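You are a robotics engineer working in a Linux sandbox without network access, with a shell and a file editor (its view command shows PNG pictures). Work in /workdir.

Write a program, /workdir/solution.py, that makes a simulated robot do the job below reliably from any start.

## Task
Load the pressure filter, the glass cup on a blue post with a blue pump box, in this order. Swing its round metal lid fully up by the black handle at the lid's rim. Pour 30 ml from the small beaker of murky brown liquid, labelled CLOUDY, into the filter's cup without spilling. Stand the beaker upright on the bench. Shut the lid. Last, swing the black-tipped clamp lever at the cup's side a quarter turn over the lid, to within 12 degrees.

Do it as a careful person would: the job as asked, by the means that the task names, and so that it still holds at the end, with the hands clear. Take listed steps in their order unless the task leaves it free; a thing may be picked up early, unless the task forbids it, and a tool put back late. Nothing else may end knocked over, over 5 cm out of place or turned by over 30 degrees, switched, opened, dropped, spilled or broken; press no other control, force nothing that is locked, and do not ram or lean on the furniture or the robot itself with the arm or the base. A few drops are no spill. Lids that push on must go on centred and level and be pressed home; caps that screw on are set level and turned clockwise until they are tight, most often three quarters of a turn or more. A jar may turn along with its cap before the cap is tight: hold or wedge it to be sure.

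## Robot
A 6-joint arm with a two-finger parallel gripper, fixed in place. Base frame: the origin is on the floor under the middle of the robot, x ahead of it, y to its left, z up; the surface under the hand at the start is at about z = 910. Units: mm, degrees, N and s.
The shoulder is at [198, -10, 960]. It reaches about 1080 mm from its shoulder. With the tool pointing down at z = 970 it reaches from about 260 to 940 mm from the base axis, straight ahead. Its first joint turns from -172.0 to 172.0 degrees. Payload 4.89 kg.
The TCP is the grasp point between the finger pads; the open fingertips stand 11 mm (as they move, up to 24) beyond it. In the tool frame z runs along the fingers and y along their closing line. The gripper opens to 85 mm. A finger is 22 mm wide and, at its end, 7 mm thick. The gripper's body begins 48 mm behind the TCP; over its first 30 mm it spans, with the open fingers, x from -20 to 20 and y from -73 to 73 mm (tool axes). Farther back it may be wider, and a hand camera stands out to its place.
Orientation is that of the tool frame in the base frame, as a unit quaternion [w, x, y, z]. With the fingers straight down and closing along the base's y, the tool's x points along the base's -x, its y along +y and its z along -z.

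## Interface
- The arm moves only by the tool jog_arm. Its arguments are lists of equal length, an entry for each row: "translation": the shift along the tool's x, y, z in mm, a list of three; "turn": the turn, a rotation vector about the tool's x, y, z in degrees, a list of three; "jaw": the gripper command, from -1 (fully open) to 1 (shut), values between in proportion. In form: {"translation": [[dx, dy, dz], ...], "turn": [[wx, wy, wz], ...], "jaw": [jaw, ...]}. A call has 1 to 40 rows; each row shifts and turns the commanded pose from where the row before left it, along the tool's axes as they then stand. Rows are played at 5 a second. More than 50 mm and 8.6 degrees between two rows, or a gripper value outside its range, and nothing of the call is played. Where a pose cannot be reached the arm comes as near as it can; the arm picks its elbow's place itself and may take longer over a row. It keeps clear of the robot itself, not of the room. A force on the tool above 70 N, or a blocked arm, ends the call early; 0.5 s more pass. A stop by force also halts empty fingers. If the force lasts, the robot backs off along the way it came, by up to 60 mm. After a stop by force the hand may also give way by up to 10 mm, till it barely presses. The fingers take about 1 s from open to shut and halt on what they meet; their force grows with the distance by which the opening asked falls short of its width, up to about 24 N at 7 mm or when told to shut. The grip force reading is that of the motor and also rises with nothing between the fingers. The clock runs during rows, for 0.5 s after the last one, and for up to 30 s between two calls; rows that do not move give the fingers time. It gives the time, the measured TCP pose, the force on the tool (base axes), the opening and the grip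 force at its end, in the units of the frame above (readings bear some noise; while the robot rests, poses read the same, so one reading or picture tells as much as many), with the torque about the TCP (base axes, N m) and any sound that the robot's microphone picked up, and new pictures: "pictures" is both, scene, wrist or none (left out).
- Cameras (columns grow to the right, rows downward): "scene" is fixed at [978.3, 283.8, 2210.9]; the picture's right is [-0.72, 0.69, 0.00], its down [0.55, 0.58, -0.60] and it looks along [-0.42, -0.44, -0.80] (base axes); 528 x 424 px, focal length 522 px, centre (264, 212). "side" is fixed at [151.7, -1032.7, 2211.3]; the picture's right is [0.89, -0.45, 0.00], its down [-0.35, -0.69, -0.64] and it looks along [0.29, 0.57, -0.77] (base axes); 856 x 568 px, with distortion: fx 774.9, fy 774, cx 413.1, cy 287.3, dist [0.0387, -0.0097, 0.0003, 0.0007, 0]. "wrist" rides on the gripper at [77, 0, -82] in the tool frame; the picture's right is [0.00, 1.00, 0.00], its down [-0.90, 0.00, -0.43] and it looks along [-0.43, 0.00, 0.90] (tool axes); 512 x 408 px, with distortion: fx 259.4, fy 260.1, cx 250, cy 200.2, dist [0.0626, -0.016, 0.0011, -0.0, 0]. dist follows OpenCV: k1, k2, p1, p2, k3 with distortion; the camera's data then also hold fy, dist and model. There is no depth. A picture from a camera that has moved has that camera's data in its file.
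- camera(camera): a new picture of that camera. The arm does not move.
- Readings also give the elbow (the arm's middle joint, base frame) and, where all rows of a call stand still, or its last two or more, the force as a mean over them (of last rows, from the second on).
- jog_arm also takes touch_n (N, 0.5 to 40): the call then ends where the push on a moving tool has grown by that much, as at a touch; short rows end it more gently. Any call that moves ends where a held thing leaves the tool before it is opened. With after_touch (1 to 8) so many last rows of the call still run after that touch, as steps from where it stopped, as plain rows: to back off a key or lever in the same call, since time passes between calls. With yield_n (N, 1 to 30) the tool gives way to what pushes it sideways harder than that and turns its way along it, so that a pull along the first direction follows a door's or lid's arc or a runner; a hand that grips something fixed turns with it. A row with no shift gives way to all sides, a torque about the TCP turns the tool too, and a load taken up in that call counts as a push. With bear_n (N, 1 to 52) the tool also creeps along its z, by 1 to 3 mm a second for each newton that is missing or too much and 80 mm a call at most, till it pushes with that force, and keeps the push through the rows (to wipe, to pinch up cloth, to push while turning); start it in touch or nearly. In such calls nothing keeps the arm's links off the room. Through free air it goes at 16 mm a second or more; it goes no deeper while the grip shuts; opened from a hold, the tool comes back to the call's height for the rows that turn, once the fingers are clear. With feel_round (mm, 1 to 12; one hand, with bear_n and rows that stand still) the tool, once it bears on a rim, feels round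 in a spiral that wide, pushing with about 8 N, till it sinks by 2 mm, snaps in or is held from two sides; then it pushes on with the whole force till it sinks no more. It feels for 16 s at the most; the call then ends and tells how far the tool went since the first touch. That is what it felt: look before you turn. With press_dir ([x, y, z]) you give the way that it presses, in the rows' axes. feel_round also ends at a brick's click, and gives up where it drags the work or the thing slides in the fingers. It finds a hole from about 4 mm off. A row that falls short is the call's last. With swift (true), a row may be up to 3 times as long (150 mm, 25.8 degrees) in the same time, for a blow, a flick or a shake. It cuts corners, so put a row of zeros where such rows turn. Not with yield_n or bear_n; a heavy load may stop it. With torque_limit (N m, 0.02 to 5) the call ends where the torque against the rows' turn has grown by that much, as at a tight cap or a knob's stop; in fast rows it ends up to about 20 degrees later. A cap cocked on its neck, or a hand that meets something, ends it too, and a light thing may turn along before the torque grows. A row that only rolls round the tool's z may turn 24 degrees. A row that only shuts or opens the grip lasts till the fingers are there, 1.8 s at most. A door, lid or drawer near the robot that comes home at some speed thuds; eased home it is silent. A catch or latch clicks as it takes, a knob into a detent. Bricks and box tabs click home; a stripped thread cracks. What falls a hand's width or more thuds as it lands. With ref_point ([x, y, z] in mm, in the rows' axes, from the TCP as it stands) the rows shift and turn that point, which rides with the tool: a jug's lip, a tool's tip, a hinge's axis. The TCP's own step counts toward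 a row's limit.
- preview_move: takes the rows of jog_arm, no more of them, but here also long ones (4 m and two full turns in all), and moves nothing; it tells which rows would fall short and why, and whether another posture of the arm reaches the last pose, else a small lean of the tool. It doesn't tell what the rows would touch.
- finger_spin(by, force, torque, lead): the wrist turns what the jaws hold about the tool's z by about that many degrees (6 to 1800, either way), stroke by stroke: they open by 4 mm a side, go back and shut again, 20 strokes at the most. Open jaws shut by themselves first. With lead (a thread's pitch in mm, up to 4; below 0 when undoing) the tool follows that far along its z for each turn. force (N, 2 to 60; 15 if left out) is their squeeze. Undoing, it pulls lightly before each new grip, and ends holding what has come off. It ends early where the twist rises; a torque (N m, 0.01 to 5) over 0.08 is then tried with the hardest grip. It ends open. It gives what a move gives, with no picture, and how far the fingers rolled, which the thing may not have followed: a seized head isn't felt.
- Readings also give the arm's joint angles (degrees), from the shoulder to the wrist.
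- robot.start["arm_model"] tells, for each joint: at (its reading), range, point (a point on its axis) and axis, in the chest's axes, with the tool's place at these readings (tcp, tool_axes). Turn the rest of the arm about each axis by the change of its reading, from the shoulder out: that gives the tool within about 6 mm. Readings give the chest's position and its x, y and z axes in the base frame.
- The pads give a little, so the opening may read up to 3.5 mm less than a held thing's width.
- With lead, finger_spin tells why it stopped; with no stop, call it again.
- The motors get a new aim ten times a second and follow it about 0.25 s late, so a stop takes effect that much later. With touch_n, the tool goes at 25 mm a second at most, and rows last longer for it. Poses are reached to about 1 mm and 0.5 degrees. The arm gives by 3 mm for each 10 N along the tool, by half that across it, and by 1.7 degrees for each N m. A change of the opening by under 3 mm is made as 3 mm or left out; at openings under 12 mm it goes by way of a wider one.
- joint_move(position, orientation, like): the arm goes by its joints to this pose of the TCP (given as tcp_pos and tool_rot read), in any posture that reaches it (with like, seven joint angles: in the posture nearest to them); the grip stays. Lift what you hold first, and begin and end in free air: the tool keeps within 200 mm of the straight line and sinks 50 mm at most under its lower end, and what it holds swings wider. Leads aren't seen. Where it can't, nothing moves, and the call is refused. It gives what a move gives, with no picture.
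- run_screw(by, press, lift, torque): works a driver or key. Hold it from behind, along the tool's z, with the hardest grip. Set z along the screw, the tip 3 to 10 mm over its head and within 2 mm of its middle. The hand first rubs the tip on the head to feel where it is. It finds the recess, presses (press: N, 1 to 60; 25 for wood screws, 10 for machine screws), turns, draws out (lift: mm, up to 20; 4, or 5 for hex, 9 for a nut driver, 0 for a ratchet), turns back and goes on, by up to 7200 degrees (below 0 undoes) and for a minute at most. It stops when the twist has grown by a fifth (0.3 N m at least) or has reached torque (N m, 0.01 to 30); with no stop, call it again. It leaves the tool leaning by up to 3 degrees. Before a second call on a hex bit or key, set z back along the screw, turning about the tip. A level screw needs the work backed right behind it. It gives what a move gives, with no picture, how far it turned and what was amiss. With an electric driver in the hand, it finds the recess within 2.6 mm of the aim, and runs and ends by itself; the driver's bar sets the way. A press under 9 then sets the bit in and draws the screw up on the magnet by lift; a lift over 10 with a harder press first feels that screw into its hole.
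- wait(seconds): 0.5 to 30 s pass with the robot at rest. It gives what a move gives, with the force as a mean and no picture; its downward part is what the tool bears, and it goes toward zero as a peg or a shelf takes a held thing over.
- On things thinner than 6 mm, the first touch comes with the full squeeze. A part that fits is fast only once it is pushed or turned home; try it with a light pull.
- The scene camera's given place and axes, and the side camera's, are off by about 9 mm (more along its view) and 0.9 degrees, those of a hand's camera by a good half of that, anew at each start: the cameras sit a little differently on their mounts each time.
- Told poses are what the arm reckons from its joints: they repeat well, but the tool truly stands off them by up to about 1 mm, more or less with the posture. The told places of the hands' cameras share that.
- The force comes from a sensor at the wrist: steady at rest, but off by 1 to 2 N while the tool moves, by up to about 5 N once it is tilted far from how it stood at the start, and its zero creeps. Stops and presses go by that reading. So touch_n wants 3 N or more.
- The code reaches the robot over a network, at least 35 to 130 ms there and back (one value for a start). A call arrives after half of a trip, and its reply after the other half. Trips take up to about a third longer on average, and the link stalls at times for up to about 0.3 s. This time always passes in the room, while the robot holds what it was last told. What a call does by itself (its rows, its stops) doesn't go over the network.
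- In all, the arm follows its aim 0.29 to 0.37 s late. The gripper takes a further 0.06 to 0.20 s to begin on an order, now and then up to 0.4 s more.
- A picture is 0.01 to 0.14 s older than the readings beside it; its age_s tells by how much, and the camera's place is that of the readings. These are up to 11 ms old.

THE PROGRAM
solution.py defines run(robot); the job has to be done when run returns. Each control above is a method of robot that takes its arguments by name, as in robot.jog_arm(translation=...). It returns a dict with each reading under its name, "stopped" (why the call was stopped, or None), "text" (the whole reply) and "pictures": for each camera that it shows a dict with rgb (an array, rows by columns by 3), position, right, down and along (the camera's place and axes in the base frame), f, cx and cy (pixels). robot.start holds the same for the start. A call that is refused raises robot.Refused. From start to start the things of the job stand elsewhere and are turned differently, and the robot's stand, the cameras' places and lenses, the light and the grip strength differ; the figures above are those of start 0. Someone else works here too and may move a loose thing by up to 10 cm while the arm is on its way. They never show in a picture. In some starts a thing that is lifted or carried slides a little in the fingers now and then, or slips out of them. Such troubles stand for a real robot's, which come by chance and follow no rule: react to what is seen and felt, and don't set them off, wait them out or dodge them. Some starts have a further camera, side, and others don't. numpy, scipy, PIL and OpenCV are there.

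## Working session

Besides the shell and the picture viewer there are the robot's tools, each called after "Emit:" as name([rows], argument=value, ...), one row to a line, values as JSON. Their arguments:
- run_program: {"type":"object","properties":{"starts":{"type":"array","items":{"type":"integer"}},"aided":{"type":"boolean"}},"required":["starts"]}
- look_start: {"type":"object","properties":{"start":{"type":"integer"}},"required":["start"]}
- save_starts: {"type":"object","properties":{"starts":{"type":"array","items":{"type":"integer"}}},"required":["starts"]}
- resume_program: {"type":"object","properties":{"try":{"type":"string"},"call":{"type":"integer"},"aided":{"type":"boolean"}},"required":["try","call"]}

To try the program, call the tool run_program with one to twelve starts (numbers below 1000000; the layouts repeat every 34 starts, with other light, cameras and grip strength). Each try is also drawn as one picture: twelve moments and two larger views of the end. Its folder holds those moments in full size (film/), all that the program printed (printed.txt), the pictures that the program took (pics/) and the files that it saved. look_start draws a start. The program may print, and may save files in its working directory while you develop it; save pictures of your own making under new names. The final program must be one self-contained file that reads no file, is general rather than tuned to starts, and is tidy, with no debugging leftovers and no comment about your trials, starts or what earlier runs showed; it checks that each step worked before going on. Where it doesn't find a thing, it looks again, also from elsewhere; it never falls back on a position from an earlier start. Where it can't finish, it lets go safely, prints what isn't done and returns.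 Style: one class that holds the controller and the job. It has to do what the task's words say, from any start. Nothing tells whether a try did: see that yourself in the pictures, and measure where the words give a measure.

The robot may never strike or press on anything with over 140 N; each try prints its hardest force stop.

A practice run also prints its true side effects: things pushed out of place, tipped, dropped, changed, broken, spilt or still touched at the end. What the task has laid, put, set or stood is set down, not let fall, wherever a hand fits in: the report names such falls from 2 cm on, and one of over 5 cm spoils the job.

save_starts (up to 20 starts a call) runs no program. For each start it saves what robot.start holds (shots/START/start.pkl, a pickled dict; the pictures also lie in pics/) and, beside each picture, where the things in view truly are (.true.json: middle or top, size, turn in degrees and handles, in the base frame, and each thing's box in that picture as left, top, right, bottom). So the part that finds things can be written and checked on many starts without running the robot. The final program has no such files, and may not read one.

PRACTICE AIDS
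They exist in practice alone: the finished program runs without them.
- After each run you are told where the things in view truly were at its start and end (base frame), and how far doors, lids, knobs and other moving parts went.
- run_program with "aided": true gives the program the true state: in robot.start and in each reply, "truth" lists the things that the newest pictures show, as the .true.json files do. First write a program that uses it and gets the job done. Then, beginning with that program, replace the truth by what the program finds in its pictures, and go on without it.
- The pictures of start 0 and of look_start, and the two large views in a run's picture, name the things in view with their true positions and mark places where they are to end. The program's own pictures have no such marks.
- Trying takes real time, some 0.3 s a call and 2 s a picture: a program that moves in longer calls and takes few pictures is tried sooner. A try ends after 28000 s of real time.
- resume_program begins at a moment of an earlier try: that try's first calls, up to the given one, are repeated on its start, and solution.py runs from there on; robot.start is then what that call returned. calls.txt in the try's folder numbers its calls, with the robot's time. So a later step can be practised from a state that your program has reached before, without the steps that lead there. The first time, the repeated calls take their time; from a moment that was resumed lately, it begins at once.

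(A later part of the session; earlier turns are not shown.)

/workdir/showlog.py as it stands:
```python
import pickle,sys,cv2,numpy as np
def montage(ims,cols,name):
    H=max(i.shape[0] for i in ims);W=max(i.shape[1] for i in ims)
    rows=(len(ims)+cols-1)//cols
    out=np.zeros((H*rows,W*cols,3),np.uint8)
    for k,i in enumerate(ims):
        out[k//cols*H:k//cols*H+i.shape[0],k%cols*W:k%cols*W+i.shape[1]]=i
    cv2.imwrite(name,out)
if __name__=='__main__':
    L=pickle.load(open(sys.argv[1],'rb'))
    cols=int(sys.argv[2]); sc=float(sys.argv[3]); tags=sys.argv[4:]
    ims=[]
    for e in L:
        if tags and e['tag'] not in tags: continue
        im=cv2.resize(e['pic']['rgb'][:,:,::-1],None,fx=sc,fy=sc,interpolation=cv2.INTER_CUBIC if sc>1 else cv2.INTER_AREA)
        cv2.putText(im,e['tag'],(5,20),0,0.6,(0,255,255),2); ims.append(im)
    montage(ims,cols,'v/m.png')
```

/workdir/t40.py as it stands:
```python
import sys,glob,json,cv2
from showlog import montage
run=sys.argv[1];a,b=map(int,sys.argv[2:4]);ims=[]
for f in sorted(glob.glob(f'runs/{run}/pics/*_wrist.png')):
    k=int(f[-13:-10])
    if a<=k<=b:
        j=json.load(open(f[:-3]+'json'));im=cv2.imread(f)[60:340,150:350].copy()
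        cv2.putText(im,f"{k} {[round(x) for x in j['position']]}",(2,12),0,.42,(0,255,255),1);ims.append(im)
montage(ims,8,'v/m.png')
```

Emit:
run_program(starts=[137,140,143,146,149,152,155,158,161,164,167,170])

```text
start 137: the program ran to its end; ended at 197 s after 94 calls; force stops 0; side effects: none; picture: runs/028_start137/film.png
truly, at the start (base frame, mm): lid of the pressure filter middle [619.0, 230.0, 1147.0], turned to -0.0 degrees (shut 0.0, open 100.0); small beaker middle [439.0, 660.0, 946.0], turned 76.0 degrees; filter cup middle [620.0, 230.0, 1109.0], turned -90.0 degrees; lid clamp of the pressure filter middle [615.0, 167.0, 1164.0], turned to 0.0 degrees (shut 0.0, open 90.0); head of the copper still middle [600.0, -241.0, 1204.0], turned to -0.0 degrees (shut 0.0, open 92.0)
truly, at the end (base frame, mm): lid of the pressure filter middle [619.0, 230.0, 1147.0], turned to -0.0 degrees (shut 0.0, open 100.0); small beaker middle [437.0, 660.0, 946.0], turned 75.0 degrees; filter cup middle [620.0, 230.0, 1109.0], turned -90.0 degrees; lid clamp of the pressure filter middle [620.0, 172.0, 1164.0], turned to 90.0 degrees (shut 0.0, open 90.0); filter pad middle [619.0, 231.0, 1092.0], turned 90.0 degrees; measuring jug middle [771.0, 20.0, 975.0], turned -180.0 degrees; pump switch of the pressure filter middle [551.0, 355.0, 971.0], turned to -0.0 degrees (shut 0.0, open 50.0); head of the copper still middle [600.0, -241.0, 1204.0], turned to -0.0 degrees (shut 0.0, open 92.0); small beaker middle [446.0, -20.0, 946.0], turned 90.0 degrees
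truly, parts that move: lid of the pressure filter turns from 0 (shut) to 100 (open) degrees: -0 at the start, -0 to 100 on the way, -0 at the end; lid clamp of the pressure filter turns from 0 (shut) to 90 (open) degrees: 0 at the start, 0 to 90 on the way, 90 at the end; head of the copper still turns from 0 (shut) to 92 (open) degrees: -0 at the start, -0 to -0 on the way, -0 at the end; pump switch of the pressure filter turns from 0 (shut) to 50 (open) degrees: -0 at the start, -0 to -0 on the way, -0 at the end; power dial of the extraction isolator turns from 0 (shut) to 90 (open) degrees: 90 at the start, 90 to 90 on the way, 90 at the end; platen of the peel press slides from 0 (shut) to 100 (open) mm: 0 at the start, 0 to 0 on the way, 0 at the end; handwheel of the peel press turns from 0 (shut) to 1080 (open) degrees: 0 at the start, 0 to 0 on the way, 0 at the end; top right extraction bench drawer slides from 0 (shut) to 475 (open) mm: 0 at the start, 0 to 0 on the way, 0 at the end
30.3 ml are poured, the beaker stands, and the lid is shut and clamped.

start 140: the program ran to its end; ended at 197 s after 94 calls; force stops 0; side effects: none; picture: runs/028_start140/film.png
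truly, at the start (base frame, mm): lid of the pressure filter middle [619.0, -170.0, 1147.0], turned to -0.0 degrees (shut 0.0, open 100.0); small beaker middle [748.0, 155.0, 946.0], turned 149.0 degrees; filter cup middle [620.0, -170.0, 1109.0], turned -90.0 degrees; extraction bench worktop top [638.0, 575.0, 910.0], turned -90.0 degrees; lid clamp of the pressure filter middle [616.0, -233.0, 1164.0], turned to 0.0 degrees (shut 0.0, open 90.0); filter pad middle [620.0, -170.0, 1084.0], turned 90.0 degrees
truly, at the end (base frame, mm): lid of the pressure filter middle [619.0, -170.0, 1147.0], turned to -0.0 degrees (shut 0.0, open 100.0); small beaker middle [748.0, 156.0, 946.0], turned 150.0 degrees; filter cup middle [620.0, -170.0, 1109.0], turned -90.0 degrees; extraction bench worktop top [638.0, 575.0, 910.0], turned -90.0 degrees; lid clamp of the pressure filter middle [620.0, -228.0, 1164.0], turned to 89.9 degrees (shut 0.0, open 90.0); filter pad middle [619.0, -170.0, 1093.0], turned 90.0 degrees; power dial of the extraction isolator middle [868.0, -420.0, 1420.0], turned to 90.0 degrees (shut 0.0, open 90.0); measuring jug middle [771.0, -380.0, 975.0], turned -180.0 degrees; pump switch of the pressure filter middle [551.0, -45.0, 971.0], turned to -0.0 degrees (shut 0.0, open 50.0); head of the copper still middle [600.0, -641.0, 1204.0], turned to -0.0 degrees (shut 0.0, open 92.0)
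truly, parts that move: lid of the pressure filter turns from 0 (shut) to 100 (open) degrees: -0 at the start, -0 to 100 on the way, -0 at the end; lid clamp of the pressure filter turns from 0 (shut) to 90 (open) degrees: 0 at the start, 0 to 89.9 on the way, 89.9 at the end; pump switch of the pressure filter turns from 0 (shut) to 50 (open) degrees: -0 at the start, -0 to -0 on the way, -0 at the end; power dial of the extraction isolator turns from 0 (shut) to 90 (open) degrees: 90 at the start, 90 to 90 on the way, 90 at the end; platen of the peel press slides from 0 (shut) to 100 (open) mm: 0 at the start, 0 to 0 on the way, 0 at the end; handwheel of the peel press turns from 0 (shut) to 1080 (open) degrees: 0 at the start, 0 to 0 on the way, 0 at the end; head of the copper still turns from 0 (shut) to 92 (open) degrees: -0 at the start, -0 to -0 on the way, -0 at the end
29.3 ml are poured, the beaker stands, and the lid is shut and clamped.

start 143: the program ran to its end; ended at 195 s after 94 calls; force stops 0; side effects: none; picture: runs/028_start143/film.png
truly, at the start (base frame, mm): lid of the pressure filter middle [565.0, -311.0, 1147.0], turned to -0.0 degrees (shut 0.0, open 100.0); small beaker middle [644.0, -62.0, 946.0], turned -53.0 degrees; filter cup middle [566.0, -311.0, 1109.0], turned -135.0 degrees; extraction bench worktop top [1105.0, 203.0, 910.0], turned -135.0 degrees; lid clamp of the pressure filter middle [518.0, -353.0, 1164.0], turned to 0.0 degrees (shut 0.0, open 90.0); filter pad middle [566.0, -311.0, 1084.0], turned 45.0 degrees
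truly, at the end (base frame, mm): lid of the pressure filter middle [565.0, -311.0, 1147.0], turned to -0.0 degrees (shut 0.0, open 100.0); small beaker middle [645.0, -60.0, 946.0], turned -52.0 degrees; filter cup middle [566.0, -311.0, 1109.0], turned -135.0 degrees; lid clamp of the pressure filter middle [524.0, -353.0, 1164.0], turned to 89.6 degrees (shut 0.0, open 90.0); filter pad middle [566.0, -310.0, 1092.0], turned 45.0 degrees; power dial of the extraction isolator middle [564.0, -663.0, 1420.0], turned to 90.0 degrees (shut 0.0, open 90.0); pump switch of the pressure filter middle [605.0, -174.0, 971.0], turned to -0.0 degrees (shut 0.0, open 50.0); measuring jug middle [524.0, -566.0, 975.0], turned 135.0 degrees; head of the copper still middle [218.0, -630.0, 1204.0], turned to -0.0 degrees (shut 0.0, open 92.0)
truly, parts that move: lid of the pressure filter turns from 0 (shut) to 100 (open) degrees: -0 at the start, -0 to 100 on the way, -0 at the end; lid clamp of the pressure filter turns from 0 (shut) to 90 (open) degrees: 0 at the start, 0 to 89.6 on the way, 89.6 at the end; pump switch of the pressure filter turns from 0 (shut) to 50 (open) degrees: -0 at the start, -0 to -0 on the way, -0 at the end; power dial of the extraction isolator turns from 0 (shut) to 90 (open) degrees: 90 at the start, 90 to 90 on the way, 90 at the end; platen of the peel press slides from 0 (shut) to 100 (open) mm: 0 at the start, 0 to 0 on the way, 0 at the end; handwheel of the peel press turns from 0 (shut) to 1080 (open) degrees: 0 at the start, 0 to 0 on the way, 0 at the end; head of the copper still turns from 0 (shut) to 92 (open) degrees: -0 at the start, -0 to -0 on the way, -0 at the end
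28.6 ml are poured, the beaker stands, and the lid is shut and clamped.

start 146: the program ran to its end; ended at 195 s after 94 calls; force stops 0; side effects: none; picture: runs/028_start146/film.png
truly, at the start (base frame, mm): lid of the pressure filter middle [629.0, 388.0, 1147.0], turned to -0.0 degrees (shut 0.0, open 100.0); small beaker middle [417.0, 438.0, 946.0], turned -63.0 degrees; filter cup middle [629.0, 389.0, 1109.0], turned -45.0 degrees; lid clamp of the pressure filter middle [671.0, 341.0, 1164.0], turned to 0.0 degrees (shut 0.0, open 90.0); handwheel of the peel press middle [307.0, 718.0, 1376.0], turned to 0.0 degrees (shut 0.0, open 1080.0)
truly, at the end (base frame, mm): lid of the pressure filter middle [629.0, 388.0, 1147.0], turned to -0.0 degrees (shut 0.0, open 100.0); small beaker middle [418.0, 438.0, 946.0], turned -63.0 degrees; filter cup middle [629.0, 389.0, 1109.0], turned -45.0 degrees; lid clamp of the pressure filter middle [671.0, 347.0, 1164.0], turned to 89.7 degrees (shut 0.0, open 90.0); filter pad middle [628.0, 388.0, 1092.0], turned 135.0 degrees; power dial of the extraction isolator middle [981.0, 387.0, 1420.0], turned to 90.0 degrees (shut 0.0, open 90.0); measuring jug middle [884.0, 347.0, 975.0], turned -135.0 degrees; pump switch of the pressure filter middle [492.0, 428.0, 971.0], turned to -0.0 degrees (shut 0.0, open 50.0); head of the copper still middle [949.0, 41.0, 1204.0], turned to -0.0 degrees (shut 0.0, open 92.0)
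truly, parts that move: lid of the pressure filter turns from 0 (shut) to 100 (open) degrees: -0 at the start, -0 to 100 on the way, -0 at the end; lid clamp of the pressure filter turns from 0 (shut) to 90 (open) degrees: 0 at the start, 0 to 89.7 on the way, 89.7 at the end; handwheel of the peel press turns from 0 (shut) to 1080 (open) degrees: 0 at the start, 0 to 0 on the way, 0 at the end; pump switch of the pressure filter turns from 0 (shut) to 50 (open) degrees: -0 at the start, -0 to -0 on the way, -0 at the end; power dial of the extraction isolator turns from 0 (shut) to 90 (open) degrees: 90 at the start, 90 to 90 on the way, 90 at the end; platen of the peel press slides from 0 (shut) to 100 (open) mm: 0 at the start, 0 to 0 on the way, 0 at the end; head of the copper still turns from 0 (shut) to 92 (open) degrees: -0 at the start, -0 to -0 on the way, -0 at the end
29.9 ml are poured, the beaker stands, and the lid is shut and clamped.

start 149: the program ran to its end; ended at 199 s after 94 calls; force stops 0; side effects: none; picture: runs/028_start149/film.png
truly, at the start (base frame, mm): lid of the pressure filter middle [619.0, 180.0, 1147.0], turned to -0.0 degrees (shut 0.0, open 100.0); small beaker middle [673.0, 467.0, 946.0], turned -176.0 degrees; filter cup middle [620.0, 180.0, 1109.0], turned -90.0 degrees; lid clamp of the pressure filter middle [616.0, 117.0, 1164.0], turned to 0.0 degrees (shut 0.0, open 90.0); filter pad middle [620.0, 180.0, 1084.0], turned 90.0 degrees
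truly, at the end (base frame, mm): lid of the pressure filter middle [619.0, 180.0, 1147.0], turned to -0.0 degrees (shut 0.0, open 100.0); small beaker middle [672.0, 469.0, 946.0], turned -174.0 degrees; filter cup middle [620.0, 180.0, 1109.0], turned -90.0 degrees; lid clamp of the pressure filter middle [620.0, 121.0, 1164.0], turned to 89.8 degrees (shut 0.0, open 90.0); filter pad middle [620.0, 179.0, 1090.0], turned 90.0 degrees; power dial of the extraction isolator middle [868.0, -70.0, 1420.0], turned to 90.0 degrees (shut 0.0, open 90.0); measuring jug middle [771.0, -30.0, 975.0], turned 180.0 degrees; pump switch of the pressure filter middle [551.0, 305.0, 971.0], turned to -0.0 degrees (shut 0.0, open 50.0); head of the copper still middle [600.0, -292.0, 1204.0], turned to -0.0 degrees (shut 0.0, open 92.0); small beaker middle [439.0, -70.0, 946.0], turned 90.0 degrees
truly, parts that move: lid of the pressure filter turns from 0 (shut) to 100 (open) degrees: -0 at the start, -0 to 100 on the way, -0 at the end; lid clamp of the pressure filter turns from 0 (shut) to 90 (open) degrees: 0 at the start, 0 to 89.8 on the way, 89.8 at the end; pump switch of the pressure filter turns from 0 (shut) to 50 (open) degrees: -0 at the start, -0 to -0 on the way, -0 at the end; power dial of the extraction isolator turns from 0 (shut) to 90 (open) degrees: 90 at the start, 90 to 90 on the way, 90 at the end; platen of the peel press slides from 0 (shut) to 100 (open) mm: 0 at the start, 0 to 0 on the way, 0 at the end; handwheel of the peel press turns from 0 (shut) to 1080 (open) degrees: 0 at the start, 0 to 0 on the way, 0 at the end; head of the copper still turns from 0 (shut) to 92 (open) degrees: -0 at the start, -0 to -0 on the way, -0 at the end
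29.5 ml are poured, the beaker stands, and the lid is shut and clamped.

start 152: the program ran to its end; ended at 197 s after 94 calls; force stops 0; side effects: none; picture: runs/028_start152/film.png
truly, at the start (base frame, mm): lid of the pressure filter middle [671.0, -205.0, 1147.0], turned to -0.0 degrees (shut 0.0, open 100.0); small beaker middle [835.0, 257.0, 946.0], turned -51.0 degrees; filter cup middle [672.0, -205.0, 1109.0], turned -135.0 degrees; extraction bench worktop top [1211.0, 309.0, 910.0], turned -135.0 degrees; lid clamp of the pressure filter middle [624.0, -247.0, 1164.0], turned to 0.0 degrees (shut 0.0, open 90.0)
truly, at the end (base frame, mm): lid of the pressure filter middle [671.0, -205.0, 1147.0], turned to -0.0 degrees (shut 0.0, open 100.0); small beaker middle [835.0, 258.0, 946.0], turned -51.0 degrees; filter cup middle [672.0, -205.0, 1109.0], turned -135.0 degrees; lid clamp of the pressure filter middle [630.0, -247.0, 1164.0], turned to 90.0 degrees (shut 0.0, open 90.0); filter pad middle [672.0, -204.0, 1090.0], turned 45.0 degrees; power dial of the extraction isolator middle [670.0, -557.0, 1420.0], turned to 90.0 degrees (shut 0.0, open 90.0); measuring jug middle [630.0, -460.0, 975.0], turned 135.0 degrees; pump switch of the pressure filter middle [711.0, -68.0, 971.0], turned to -0.0 degrees (shut 0.0, open 50.0); head of the copper still middle [324.0, -524.0, 1204.0], turned to -0.0 degrees (shut 0.0, open 92.0)
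truly, parts that move: lid of the pressure filter turns from 0 (shut) to 100 (open) degrees: -0 at the start, -0 to 100 on the way, -0 at the end; lid clamp of the pressure filter turns from 0 (shut) to 90 (open) degrees: 0 at the start, 0 to 90 on the way, 90 at the end; head of the copper still turns from 0 (shut) to 92 (open) degrees: -0 at the start, -0 to -0 on the way, -0 at the end; pump switch of the pressure filter turns from 0 (shut) to 50 (open) degrees: -0 at the start, -0 to -0 on the way, -0 at the end; power dial of the extraction isolator turns from 0 (shut) to 90 (open) degrees: 90 at the start, 90 to 90 on the way, 90 at the end; platen of the peel press slides from 0 (shut) to 100 (open) mm: 0 at the start, 0 to 0 on the way, 0 at the end; handwheel of the peel press turns from 0 (shut) to 1080 (open) degrees: 0 at the start, 0 to 0 on the way, 0 at the end; top right extraction bench drawer slides from 0 (shut) to 475 (open) mm: 0 at the start, 0 to 0 on the way, 0 at the end
30.7 ml are poured, the beaker stands, and the lid is shut and clamped.

start 155: the program ran to its end; ended at 200 s after 94 calls; force stops 0; side effects: none; picture: runs/028_start155/film.png
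truly, at the start (base frame, mm): lid of the pressure filter middle [719.0, 30.0, 1147.0], turned to -0.0 degrees (shut 0.0, open 100.0); small beaker middle [522.0, 493.0, 946.0], turned -176.0 degrees; filter cup middle [720.0, 30.0, 1109.0], turned -90.0 degrees; extraction bench worktop top [738.0, 775.0, 910.0], turned -90.0 degrees; lid clamp of the pressure filter middle [716.0, -33.0, 1164.0], turned to 0.0 degrees (shut 0.0, open 90.0)
truly, at the end (base frame, mm): lid of the pressure filter middle [719.0, 30.0, 1147.0], turned to -0.0 degrees (shut 0.0, open 100.0); small beaker middle [520.0, 492.0, 946.0], turned -177.0 degrees; filter cup middle [720.0, 30.0, 1109.0], turned -90.0 degrees; extraction bench worktop top [738.0, 775.0, 910.0], turned -90.0 degrees; lid clamp of the pressure filter middle [720.0, -28.0, 1164.0], turned to 89.5 degrees (shut 0.0, open 90.0); filter pad middle [720.0, 30.0, 1092.0], turned 90.0 degrees; power dial of the extraction isolator middle [968.0, -220.0, 1420.0], turned to 90.0 degrees (shut 0.0, open 90.0); measuring jug middle [871.0, -180.0, 975.0], turned -180.0 degrees; pump switch of the pressure filter middle [651.0, 155.0, 971.0], turned to -0.0 degrees (shut 0.0, open 50.0); head of the copper still middle [700.0, -441.0, 1204.0], turned to -0.0 degrees (shut 0.0, open 92.0)
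truly, parts that move: lid of the pressure filter turns from 0 (shut) to 100 (open) degrees: -0 at the start, -0 to 100 on the way, -0 at the end; lid clamp of the pressure filter turns from 0 (shut) to 90 (open) degrees: 0 at the start, 0 to 89.5 on the way, 89.5 at the end; pump switch of the pressure filter turns from 0 (shut) to 50 (open) degrees: -0 at the start, -0 to -0 on the way, -0 at the end; power dial of the extraction isolator turns from 0 (shut) to 90 (open) degrees: 90 at the start, 90 to 90 on the way, 90 at the end; platen of the peel press slides from 0 (shut) to 100 (open) mm: 0 at the start, 0 to 0 on the way, 0 at the end; handwheel of the peel press turns from 0 (shut) to 1080 (open) degrees: 0 at the start, 0 to 0 on the way, 0 at the end; head of the copper still turns from 0 (shut) to 92 (open) degrees: -0 at the start, -0 to -0 on the way, -0 at the end; crank of the resin mill turns from 0 (shut) to 360 (open) degrees: 0 at the start, 0 to 0 on the way, 0 at the end
29.9 ml are poured, the beaker stands, and the lid is shut and clamped.

start 158: the program ran to its end; ended at 249 s after 123 calls; force stops 0; side effects: none; picture: runs/028_start158/film.png
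truly, at the start (base frame, mm): lid of the pressure filter middle [619.0, 330.0, 1147.0], turned to -0.0 degrees (shut 0.0, open 100.0); small beaker middle [496.0, 519.0, 946.0], turned -162.0 degrees; filter cup middle [620.0, 330.0, 1109.0], turned -90.0 degrees; lid clamp of the pressure filter middle [616.0, 267.0, 1164.0], turned to 0.0 degrees (shut 0.0, open 90.0); head of the copper still middle [600.0, -142.0, 1204.0], turned to -0.0 degrees (shut 0.0, open 92.0)
truly, at the end (base frame, mm): lid of the pressure filter middle [619.0, 330.0, 1147.0], turned to -0.0 degrees (shut 0.0, open 100.0); small beaker middle [495.0, 518.0, 946.0], turned -160.0 degrees; filter cup middle [620.0, 330.0, 1109.0], turned -90.0 degrees; lid clamp of the pressure filter middle [620.0, 271.0, 1164.0], turned to 90.0 degrees (shut 0.0, open 90.0); filter pad middle [619.0, 331.0, 1088.0], turned 90.0 degrees; power dial of the extraction isolator middle [868.0, 80.0, 1420.0], turned to 90.0 degrees (shut 0.0, open 90.0); measuring jug middle [771.0, 120.0, 975.0], turned 180.0 degrees; pump switch of the pressure filter middle [551.0, 455.0, 971.0], turned to -0.0 degrees (shut 0.0, open 50.0); head of the copper still middle [600.0, -142.0, 1204.0], turned to -0.0 degrees (shut 0.0, open 92.0)
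truly, parts that move: lid of the pressure filter turns from 0 (shut) to 100 (open) degrees: -0 at the start, -0 to 100 on the way, -0 at the end; lid clamp of the pressure filter turns from 0 (shut) to 90 (open) degrees: 0 at the start, 0 to 90 on the way, 90 at the end; head of the copper still turns from 0 (shut) to 92 (open) degrees: -0 at the start, -0 to -0 on the way, -0 at the end; pump switch of the pressure filter turns from 0 (shut) to 50 (open) degrees: -0 at the start, -0 to -0 on the way, -0 at the end; power dial of the extraction isolator turns from 0 (shut) to 90 (open) degrees: 90 at the start, 90 to 90 on the way, 90 at the end; platen of the peel press slides from 0 (shut) to 100 (open) mm: 0 at the start, 0 to 0 on the way, 0 at the end; handwheel of the peel press turns from 0 (shut) to 1080 (open) degrees: 0 at the start, 0 to 0 on the way, 0 at the end
Gripping anew: the beaker does not stay put in the fingers.
31.2 ml are poured, the beaker stands, and the lid is shut and clamped.

start 161: the program ran to its end; ended at 198 s after 94 calls; force stops 0; side effects: none; picture: runs/028_start161/film.png
truly, at the start (base frame, mm): lid of the pressure filter middle [669.0, 80.0, 1147.0], turned to -0.0 degrees (shut 0.0, open 100.0); small beaker middle [458.0, 597.0, 946.0], turned -175.0 degrees; filter cup middle [670.0, 80.0, 1109.0], turned -90.0 degrees; extraction bench worktop top [688.0, 825.0, 910.0], turned -90.0 degrees; lid clamp of the pressure filter middle [666.0, 17.0, 1164.0], turned to 0.0 degrees (shut 0.0, open 90.0)
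truly, at the end (base frame, mm): lid of the pressure filter middle [669.0, 80.0, 1147.0], turned to -0.0 degrees (shut 0.0, open 100.0); small beaker middle [460.0, 598.0, 946.0], turned -176.0 degrees; filter cup middle [670.0, 80.0, 1109.0], turned -90.0 degrees; extraction bench worktop top [688.0, 825.0, 910.0], turned -90.0 degrees; lid clamp of the pressure filter middle [670.0, 22.0, 1164.0], turned to 89.8 degrees (shut 0.0, open 90.0); filter pad middle [669.0, 81.0, 1088.0], turned 90.0 degrees; power dial of the extraction isolator middle [918.0, -170.0, 1420.0], turned to 90.0 degrees (shut 0.0, open 90.0); measuring jug middle [821.0, -130.0, 975.0], turned -180.0 degrees; pump switch of the pressure filter middle [601.0, 205.0, 971.0], turned to -0.0 degrees (shut 0.0, open 50.0); head of the copper still middle [650.0, -391.0, 1204.0], turned to -0.0 degrees (shut 0.0, open 92.0)
truly, parts that move: lid of the pressure filter turns from 0 (shut) to 100 (open) degrees: -0 at the start, -0 to 100 on the way, -0 at the end; lid clamp of the pressure filter turns from 0 (shut) to 90 (open) degrees: 0 at the start, 0 to 89.8 on the way, 89.8 at the end; pump switch of the pressure filter turns from 0 (shut) to 50 (open) degrees: -0 at the start, -0 to -0 on the way, -0 at the end; power dial of the extraction isolator turns from 0 (shut) to 90 (open) degrees: 90 at the start, 90 to 90 on the way, 90 at the end; platen of the peel press slides from 0 (shut) to 100 (open) mm: 0 at the start, 0 to 0 on the way, 0 at the end; handwheel of the peel press turns from 0 (shut) to 1080 (open) degrees: 0 at the start, 0 to 0 on the way, 0 at the end; head of the copper still turns from 0 (shut) to 92 (open) degrees: -0 at the start, -0 to -0 on the way, -0 at the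 end; crank of the resin mill turns from 0 (shut) to 360 (open) degrees: 0 at the start, 0 to 0 on the way, 0 at the end
30.9 ml are poured, the beaker stands, and the lid is shut and clamped.

start 164: the program ran to its end; ended at 202 s after 96 calls; force stops 0; side effects: none; picture: runs/028_start164/film.png
truly, at the start (base frame, mm): lid of the pressure filter middle [669.0, 180.0, 1147.0], turned to -0.0 degrees (shut 0.0, open 100.0); small beaker middle [678.0, 485.0, 946.0], turned 11.0 degrees; filter cup middle [670.0, 180.0, 1109.0], turned -90.0 degrees; lid clamp of the pressure filter middle [665.0, 117.0, 1164.0], turned to 0.0 degrees (shut 0.0, open 90.0); filter pad middle [670.0, 180.0, 1084.0], turned 90.0 degrees
truly, at the end (base frame, mm): lid of the pressure filter middle [669.0, 180.0, 1147.0], turned to -0.0 degrees (shut 0.0, open 100.0); small beaker middle [677.0, 486.0, 946.0], turned 9.0 degrees; filter cup middle [670.0, 180.0, 1109.0], turned -90.0 degrees; lid clamp of the pressure filter middle [670.0, 122.0, 1164.0], turned to 89.6 degrees (shut 0.0, open 90.0); filter pad middle [670.0, 181.0, 1089.0], turned 90.0 degrees; power dial of the extraction isolator middle [918.0, -70.0, 1420.0], turned to 90.0 degrees (shut 0.0, open 90.0); measuring jug middle [821.0, -30.0, 975.0], turned -180.0 degrees; pump switch of the pressure filter middle [601.0, 305.0, 971.0], turned to -0.0 degrees (shut 0.0, open 50.0); head of the copper still middle [650.0, -291.0, 1204.0], turned to -0.0 degrees (shut 0.0, open 92.0)
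truly, parts that move: lid of the pressure filter turns from 0 (shut) to 100 (open) degrees: -0 at the start, -0 to 100 on the way, -0 at the end; lid clamp of the pressure filter turns from 0 (shut) to 90 (open) degrees: 0 at the start, 0 to 89.6 on the way, 89.6 at the end; pump switch of the pressure filter turns from 0 (shut) to 50 (open) degrees: -0 at the start, -0 to -0 on the way, -0 at the end; power dial of the extraction isolator turns from 0 (shut) to 90 (open) degrees: 90 at the start, 90 to 90 on the way, 90 at the end; platen of the peel press slides from 0 (shut) to 100 (open) mm: 0 at the start, 0 to 0 on the way, 0 at the end; handwheel of the peel press turns from 0 (shut) to 1080 (open) degrees: 0 at the start, 0 to 0 on the way, 0 at the end; head of the copper still turns from 0 (shut) to 92 (open) degrees: -0 at the start, -0 to -0 on the way, -0 at the end
28.7 ml are poured, the beaker stands, and the lid is shut and clamped.

start 167: the program ran to its end; ended at 201 s after 94 calls; force stops 0; side effects: none; picture: runs/028_start167/film.png
truly, at the start (base frame, mm): lid of the pressure filter middle [719.0, -170.0, 1147.0], turned to -0.0 degrees (shut 0.0, open 100.0); small beaker middle [839.0, 70.0, 946.0], turned 121.0 degrees; filter cup middle [720.0, -170.0, 1109.0], turned -90.0 degrees; extraction bench worktop top [738.0, 575.0, 910.0], turned -90.0 degrees; lid clamp of the pressure filter middle [716.0, -233.0, 1164.0], turned to 0.0 degrees (shut 0.0, open 90.0)
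truly, at the end (base frame, mm): lid of the pressure filter middle [719.0, -170.0, 1147.0], turned to -0.0 degrees (shut 0.0, open 100.0); small beaker middle [839.0, 69.0, 946.0], turned 128.0 degrees; filter cup middle [720.0, -170.0, 1109.0], turned -90.0 degrees; extraction bench worktop top [738.0, 575.0, 910.0], turned -90.0 degrees; lid clamp of the pressure filter middle [720.0, -229.0, 1164.0], turned to 89.7 degrees (shut 0.0, open 90.0); filter pad middle [720.0, -170.0, 1088.0], turned 90.0 degrees; power dial of the extraction isolator middle [968.0, -420.0, 1420.0], turned to 90.0 degrees (shut 0.0, open 90.0); pump switch of the pressure filter middle [651.0, -45.0, 971.0], turned to -0.0 degrees (shut 0.0, open 50.0); measuring jug middle [871.0, -380.0, 975.0], turned 180.0 degrees; small beaker middle [560.0, -420.0, 946.0], turned 90.0 degrees
truly, parts that move: lid of the pressure filter turns from 0 (shut) to 100 (open) degrees: -0 at the start, -0 to 100 on the way, -0 at the end; lid clamp of the pressure filter turns from 0 (shut) to 90 (open) degrees: 0 at the start, 0 to 89.7 on the way, 89.7 at the end; pump switch of the pressure filter turns from 0 (shut) to 50 (open) degrees: -0 at the start, -0 to -0 on the way, -0 at the end; power dial of the extraction isolator turns from 0 (shut) to 90 (open) degrees: 90 at the start, 90 to 90 on the way, 90 at the end; platen of the peel press slides from 0 (shut) to 100 (open) mm: 0 at the start, 0 to 0 on the way, 0 at the end; handwheel of the peel press turns from 0 (shut) to 1080 (open) degrees: 0 at the start, 0 to 0 on the way, 0 at the end; head of the copper still turns from 0 (shut) to 92 (open) degrees: -0 at the start, -0 to -0 on the way, -0 at the end
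30.9 ml are poured, the beaker stands, and the lid is shut and clamped.

start 170: the program ran to its end; ended at 201 s after 96 calls; force stops 0; side effects: none; picture: runs/028_start170/film.png
truly, at the start (base frame, mm): lid of the pressure filter middle [600.0, -417.0, 1147.0], turned to -0.0 degrees (shut 0.0, open 100.0); small beaker middle [633.0, -14.0, 946.0], turned 33.0 degrees; filter cup middle [601.0, -417.0, 1109.0], turned -135.0 degrees; lid clamp of the pressure filter middle [553.0, -459.0, 1164.0], turned to 0.0 degrees (shut 0.0, open 90.0); head of the copper still middle [253.0, -736.0, 1204.0], turned to -0.0 degrees (shut 0.0, open 92.0)
truly, at the end (base frame, mm): lid of the pressure filter middle [600.0, -417.0, 1147.0], turned to -0.0 degrees (shut 0.0, open 100.0); small beaker middle [631.0, -13.0, 946.0], turned 28.0 degrees; filter cup middle [601.0, -417.0, 1109.0], turned -135.0 degrees; lid clamp of the pressure filter middle [560.0, -459.0, 1164.0], turned to 90.0 degrees (shut 0.0, open 90.0); filter pad middle [601.0, -418.0, 1088.0], turned 45.0 degrees; pump switch of the pressure filter middle [641.0, -280.0, 971.0], turned to -0.0 degrees (shut 0.0, open 50.0); measuring jug middle [559.0, -672.0, 975.0], turned 135.0 degrees; head of the copper still middle [253.0, -736.0, 1204.0], turned to -0.0 degrees (shut 0.0, open 92.0); small beaker middle [307.0, -477.0, 946.0], turned 45.0 degrees
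truly, parts that move: lid of the pressure filter turns from 0 (shut) to 100 (open) degrees: -0 at the start, -0 to 100 on the way, -0 at the end; lid clamp of the pressure filter turns from 0 (shut) to 90 (open) degrees: 0 at the start, 0 to 90 on the way, 90 at the end; head of the copper still turns from 0 (shut) to 92 (open) degrees: -0 at the start, -0 to -0 on the way, -0 at the end; pump switch of the pressure filter turns from 0 (shut) to 50 (open) degrees: -0 at the start, -0 to -0 on the way, -0 at the end; platen of the peel press slides from 0 (shut) to 100 (open) mm: 0 at the start, 0 to 0 on the way, 0 at the end; handwheel of the peel press turns from 0 (shut) to 1080 (open) degrees: 0 at the start, 0 to 0 on the way, 0 at the end; power dial of the extraction isolator turns from 0 (shut) to 90 (open) degrees: 90 at the start, 90 to 90 on the way, 90 at the end
30.1 ml are poured, the beaker stands, and the lid is shut and clamped.
```

```bash
cd /workdir && cp solution.py good_028.py; python3 t40.py 028_start158 55 200; cp v/m.png v/m1.png; ls runs/028_start143/pics runs/028_start161/pics | grep png | paste -s
```

```text
000_scene.png	000_side.png	000_wrist.png	003_wrist.png	007_wrist.png	011_wrist.png	015_wrist.png	019_wrist.png	023_wrist.png	026_wrist.png	030_wrist.png	044_wrist.png	049_wrist.png	052_wrist.png	055_wrist.png	057_wrist.png	063_wrist.png	066_wrist.png	069_wrist.png	073_wrist.png	075_wrist.png	078_wrist.png	082_wrist.png	087_wrist.png	090_wrist.png	104_wrist.png	117_wrist.png	000_scene.png	000_side.png	000_wrist.png	003_wrist.png	007_wrist.png	011_wrist.png	015_wrist.png	019_wrist.png	023_wrist.png	026_wrist.png	030_wrist.png	044_wrist.png	049_wrist.png	052_wrist.png	055_wrist.png	057_wrist.png	063_wrist.png	066_wrist.png	069_wrist.png	073_wrist.png	075_wrist.png	078_wrist.png	082_wrist.png	087_wrist.png	090_wrist.png	104_wrist.png	117_wrist.png
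```

View /workdir/v/m1.png

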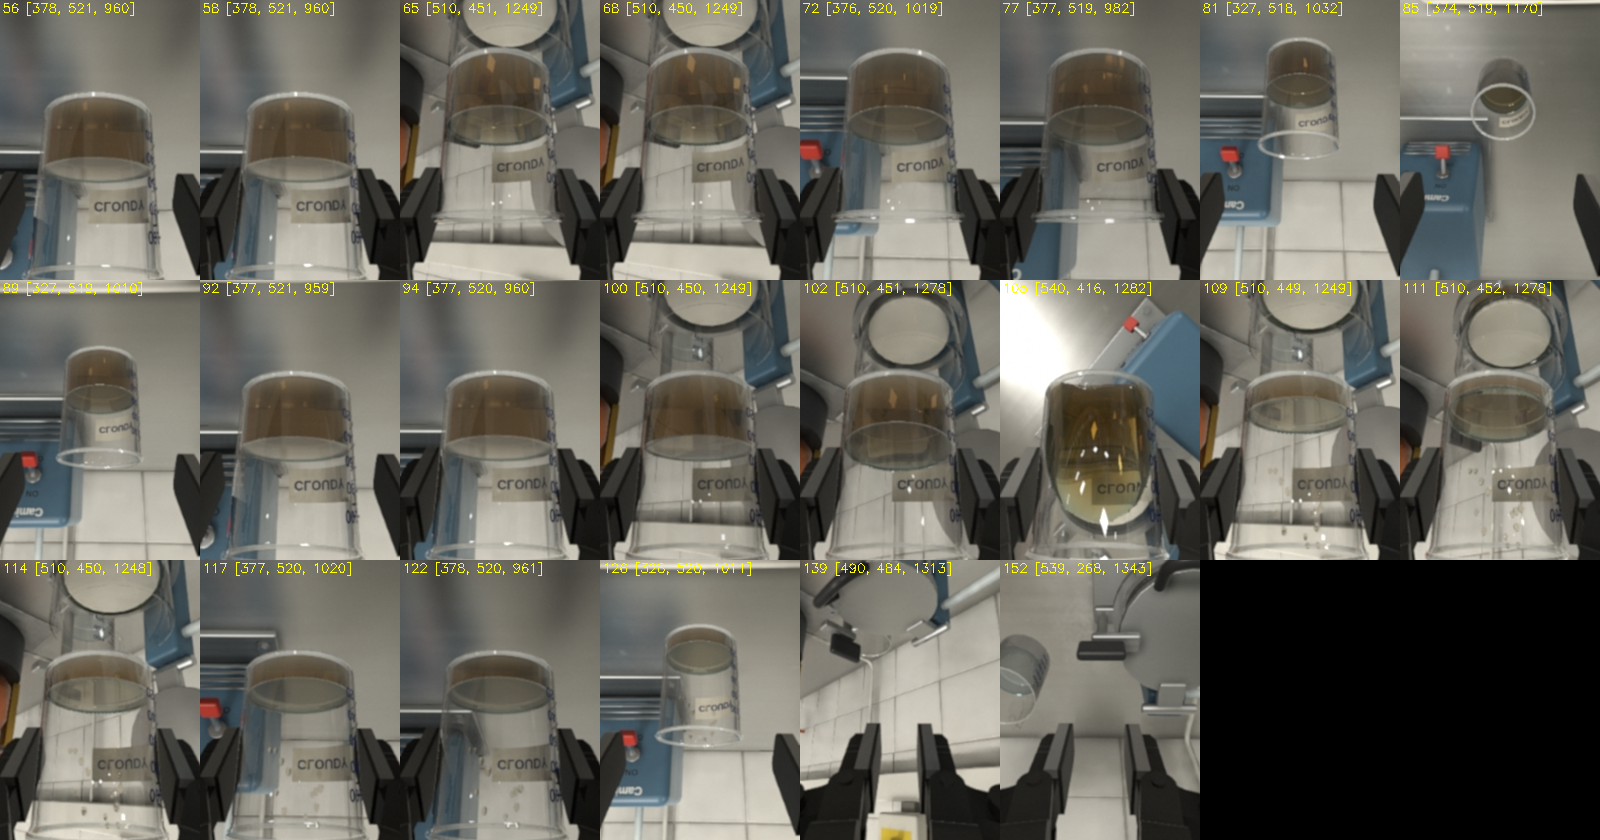

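View /workdir/runs/028_start158/film.png

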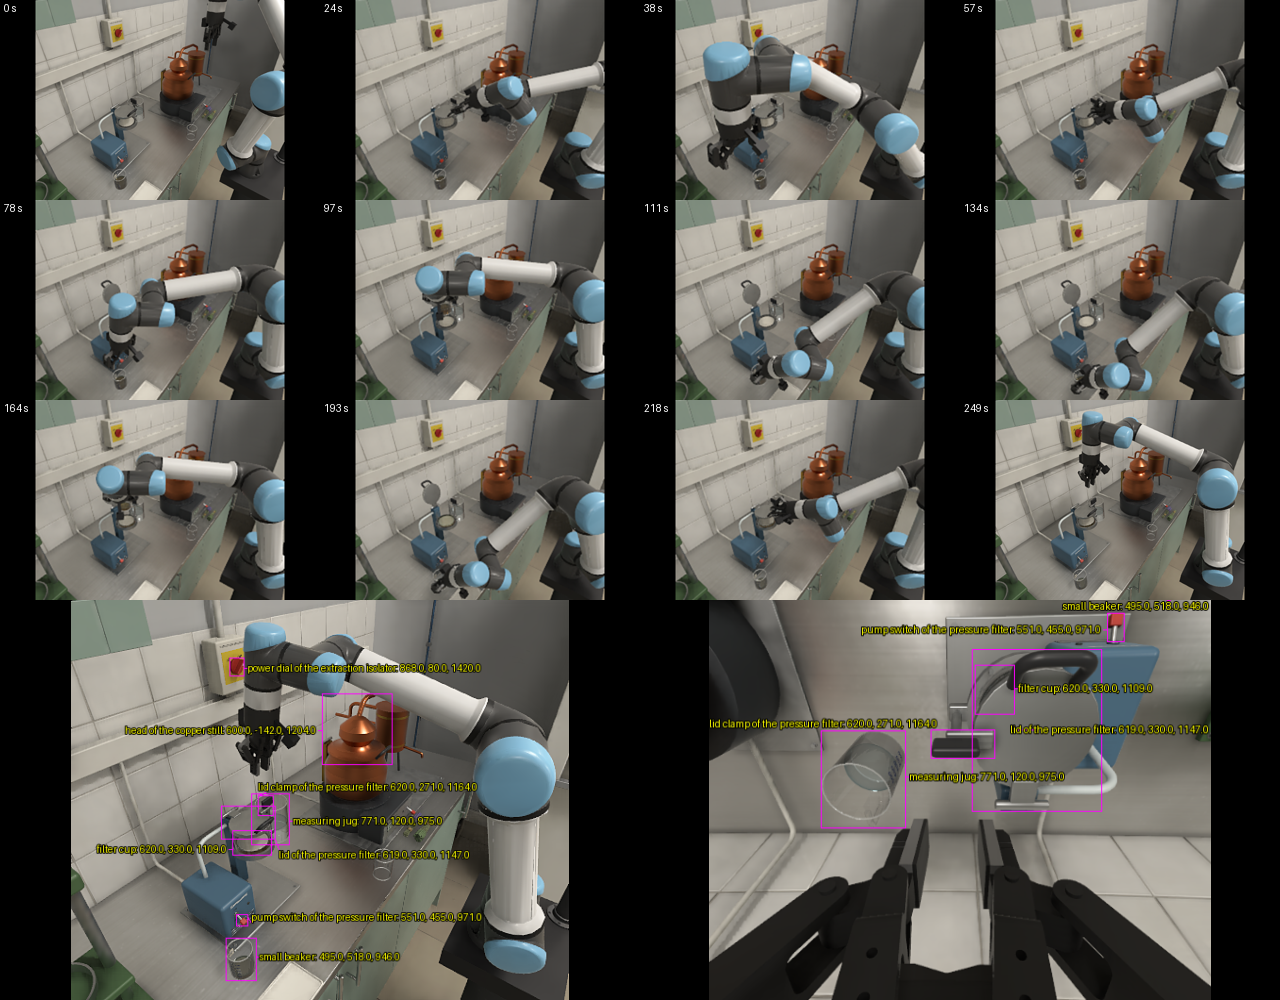

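```bash
cd /workdir && cmp solution.py good_028.py && echo same && wc -l solution.py && cat t45.py && ls -d */ | head -30
```

```text
same
1326 solution.py
import sys,cv2
from showlog import montage
ims=[]
for a in sys.argv[1:]:
    run,ks=a.split(':')
    for k in ks.split(','):
        im=cv2.imread(f'runs/{run}/pics/{int(k):03d}_wrist.png')[155:265,190:310]
        im=cv2.resize(im,None,fx=5,fy=5,interpolation=cv2.INTER_CUBIC)
        for y in range(160,265,10): cv2.putText(im,str(y),(0,(y-155)*5+7),0,.4,(0,255,255),1);cv2.line(im,(28,(y-155)*5+2),(40,(y-155)*5+2),(0,255,255))
        ims.append(im)
montage(ims,2,'v/m.png')
pics/
runs/
shots/
start0/
v/
```

```bash
cd /workdir && for d in $(find . -maxdepth 2 -type d -name '028_start*' | sort); do echo "== $d"; grep -i -E "ml" $d/printed.txt | head -8; done
```

```text
== ./runs/028_start137
30.3 ml are poured, the beaker stands, and the lid is shut and clamped.
== ./runs/028_start140
29.3 ml are poured, the beaker stands, and the lid is shut and clamped.
== ./runs/028_start143
28.6 ml are poured, the beaker stands, and the lid is shut and clamped.
== ./runs/028_start146
29.9 ml are poured, the beaker stands, and the lid is shut and clamped.
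== ./runs/028_start149
29.5 ml are poured, the beaker stands, and the lid is shut and clamped.
== ./runs/028_start152
30.7 ml are poured, the beaker stands, and the lid is shut and clamped.
== ./runs/028_start155
29.9 ml are poured, the beaker stands, and the lid is shut and clamped.
== ./runs/028_start158
31.2 ml are poured, the beaker stands, and the lid is shut and clamped.
== ./runs/028_start161
30.9 ml are poured, the beaker stands, and the lid is shut and clamped.
== ./runs/028_start164
28.7 ml are poured, the beaker stands, and the lid is shut and clamped.
== ./runs/028_start167
30.9 ml are poured, the beaker stands, and the lid is shut and clamped.
== ./runs/028_start170
30.1 ml are poured, the beaker stands, and the lid is shut and clamped.
```

```bash
cd /workdir && for s in 143 158; do echo == $s; ls runs/028_start$s/pics | grep wrist.png | tr '\n' ' '; echo; cat runs/028_start$s/calls.txt | cut -c1-110 | sed -n '1,200p' | tail -75; done
```

```text
== 143
000_wrist.png 003_wrist.png 007_wrist.png 011_wrist.png 015_wrist.png 019_wrist.png 023_wrist.png 026_wrist.png 030_wrist.png 044_wrist.png 049_wrist.png 052_wrist.png 055_wrist.png 057_wrist.png 063_wrist.png 066_wrist.png 069_wrist.png 073_wrist.png 075_wrist.png 078_wrist.png 082_wrist.png 087_wrist.png 090_wrist.png 104_wrist.png 117_wrist.png 
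20 38.7 s jog_arm
21 38.8 s camera
22 40.0 s preview_move
23 42.3 s jog_arm
24 42.3 s camera
25 45.0 s jog_arm
26 45.1 s preview_move
27 50.0 s jog_arm
28 53.0 s jog_arm
29 54.9 s jog_arm
30 62.5 s jog_arm
31 64.8 s jog_arm
32 66.5 s jog_arm
33 66.6 s preview_move
34 69.7 s jog_arm
35 69.8 s camera
36 72.8 s jog_arm
37 72.9 s preview_move
38 75.8 s jog_arm
39 75.8 s camera
40 76.1 s preview_move
41 78.6 s jog_arm
42 78.7 s camera
43 82.9 s jog_arm
44 83.0 s camera
45 85.2 s jog_arm
46 85.3 s camera
47 87.4 s jog_arm
48 87.8 s preview_move
49 92.3 s jog_arm
50 93.8 s jog_arm
51 93.9 s camera
52 97.9 s jog_arm
53 98.0 s camera
54 104.1 s jog_arm
55 104.1 s camera
56 112.7 s jog_arm
57 114.2 s jog_arm
58 114.3 s camera
59 118.3 s jog_arm
60 118.4 s camera
61 122.1 s jog_arm
62 122.1 s camera
63 124.0 s preview_move
64 129.1 s jog_arm
65 129.2 s camera
66 132.0 s jog_arm
67 136.5 s jog_arm
68 137.5 s wait
69 137.6 s camera
70 141.2 s jog_arm
71 143.1 s jog_arm
72 143.1 s camera
73 145.6 s jog_arm
74 145.7 s preview_move
75 150.4 s jog_arm
76 153.5 s jog_arm
77 155.4 s jog_arm
78 162.9 s jog_arm
79 165.9 s jog_arm
80 167.6 s jog_arm
81 167.6 s preview_move
82 171.2 s jog_arm
83 171.2 s camera
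84 173.6 s jog_arm
85 173.6 s preview_move
86 176.8 s jog_arm
87 179.8 s jog_arm
88 181.8 s jog_arm
89 187.1 s jog_arm
90 189.5 s jog_arm
91 191.2 s jog_arm
92 191.3 s preview_move
93 195.2 s jog_arm
94 195.2 s camera
== 158
000_wrist.png 003_wrist.png 007_wrist.png 011_wrist.png 015_wrist.png 019_wrist.png 023_wrist.png 026_wrist.png 030_wrist.png 045_wrist.png 050_wrist.png 053_wrist.png 056_wrist.png 058_wrist.png 065_wrist.png 068_wrist.png 072_wrist.png 077_wrist.png 081_wrist.png 085_wrist.png 089_wrist.png 092_wrist.png 094_wrist.png 100_wrist.png 102_wrist.png 105_wrist.png 109_wrist.png 111_wrist.png 114_wrist.png 117_wrist.png 122_wrist.png 126_wrist.png 139_wrist.png 152_wrist.png 
49 95.0 s jog_arm
50 96.6 s jog_arm
51 96.7 s camera
52 99.7 s jog_arm
53 100.8 s jog_arm
54 101.0 s camera
55 103.0 s preview_move
56 107.9 s jog_arm
57 108.1 s camera
58 111.1 s jog_arm
59 115.2 s jog_arm
60 116.3 s wait
61 116.5 s camera
62 120.3 s jog_arm
63 122.2 s jog_arm
64 122.4 s camera
65 124.0 s jog_arm
66 124.1 s preview_move
67 126.5 s jog_arm
68 126.6 s camera
69 127.0 s preview_move
70 129.4 s jog_arm
71 129.5 s camera
72 133.8 s jog_arm
73 134.0 s camera
74 136.2 s jog_arm
75 136.4 s camera
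76 138.6 s jog_arm
77 139.0 s preview_move
78 143.3 s jog_arm
79 144.9 s jog_arm
80 145.0 s camera
81 149.0 s jog_arm
82 149.2 s camera
83 155.2 s jog_arm
84 155.3 s camera
85 164.1 s jog_arm
86 165.6 s jog_arm
87 165.8 s camera
88 169.7 s jog_arm
89 169.8 s camera
90 173.4 s jog_arm
91 173.5 s camera
92 175.4 s preview_move
93 180.3 s jog_arm
94 180.5 s camera
95 183.5 s jog_arm
96 188.3 s jog_arm
97 189.5 s wait
98 189.6 s camera
99 193.3 s jog_arm
100 195.3 s jog_arm
101 195.5 s camera
102 198.0 s jog_arm
103 198.2 s preview_move
104 203.0 s jog_arm
105 206.1 s jog_arm
106 208.0 s jog_arm
107 215.6 s jog_arm
108 218.4 s jog_arm
109 220.3 s jog_arm
110 220.4 s preview_move
111 224.0 s jog_arm
112 224.1 s camera
113 226.7 s jog_arm
114 226.8 s preview_move
115 230.0 s jog_arm
116 233.1 s jog_arm
117 235.4 s jog_arm
118 240.8 s jog_arm
119 243.2 s jog_arm
120 244.9 s jog_arm
121 245.1 s preview_move
122 249.0 s jog_arm
123 249.2 s camera
```

```bash
cd /workdir && python3 t45.py 028_start143:63,73 028_start158:100,109 && ls -la v/m.png
```

```text
-rw-r--r-- 1 agent agent 1003812 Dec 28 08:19 v/m.png
```

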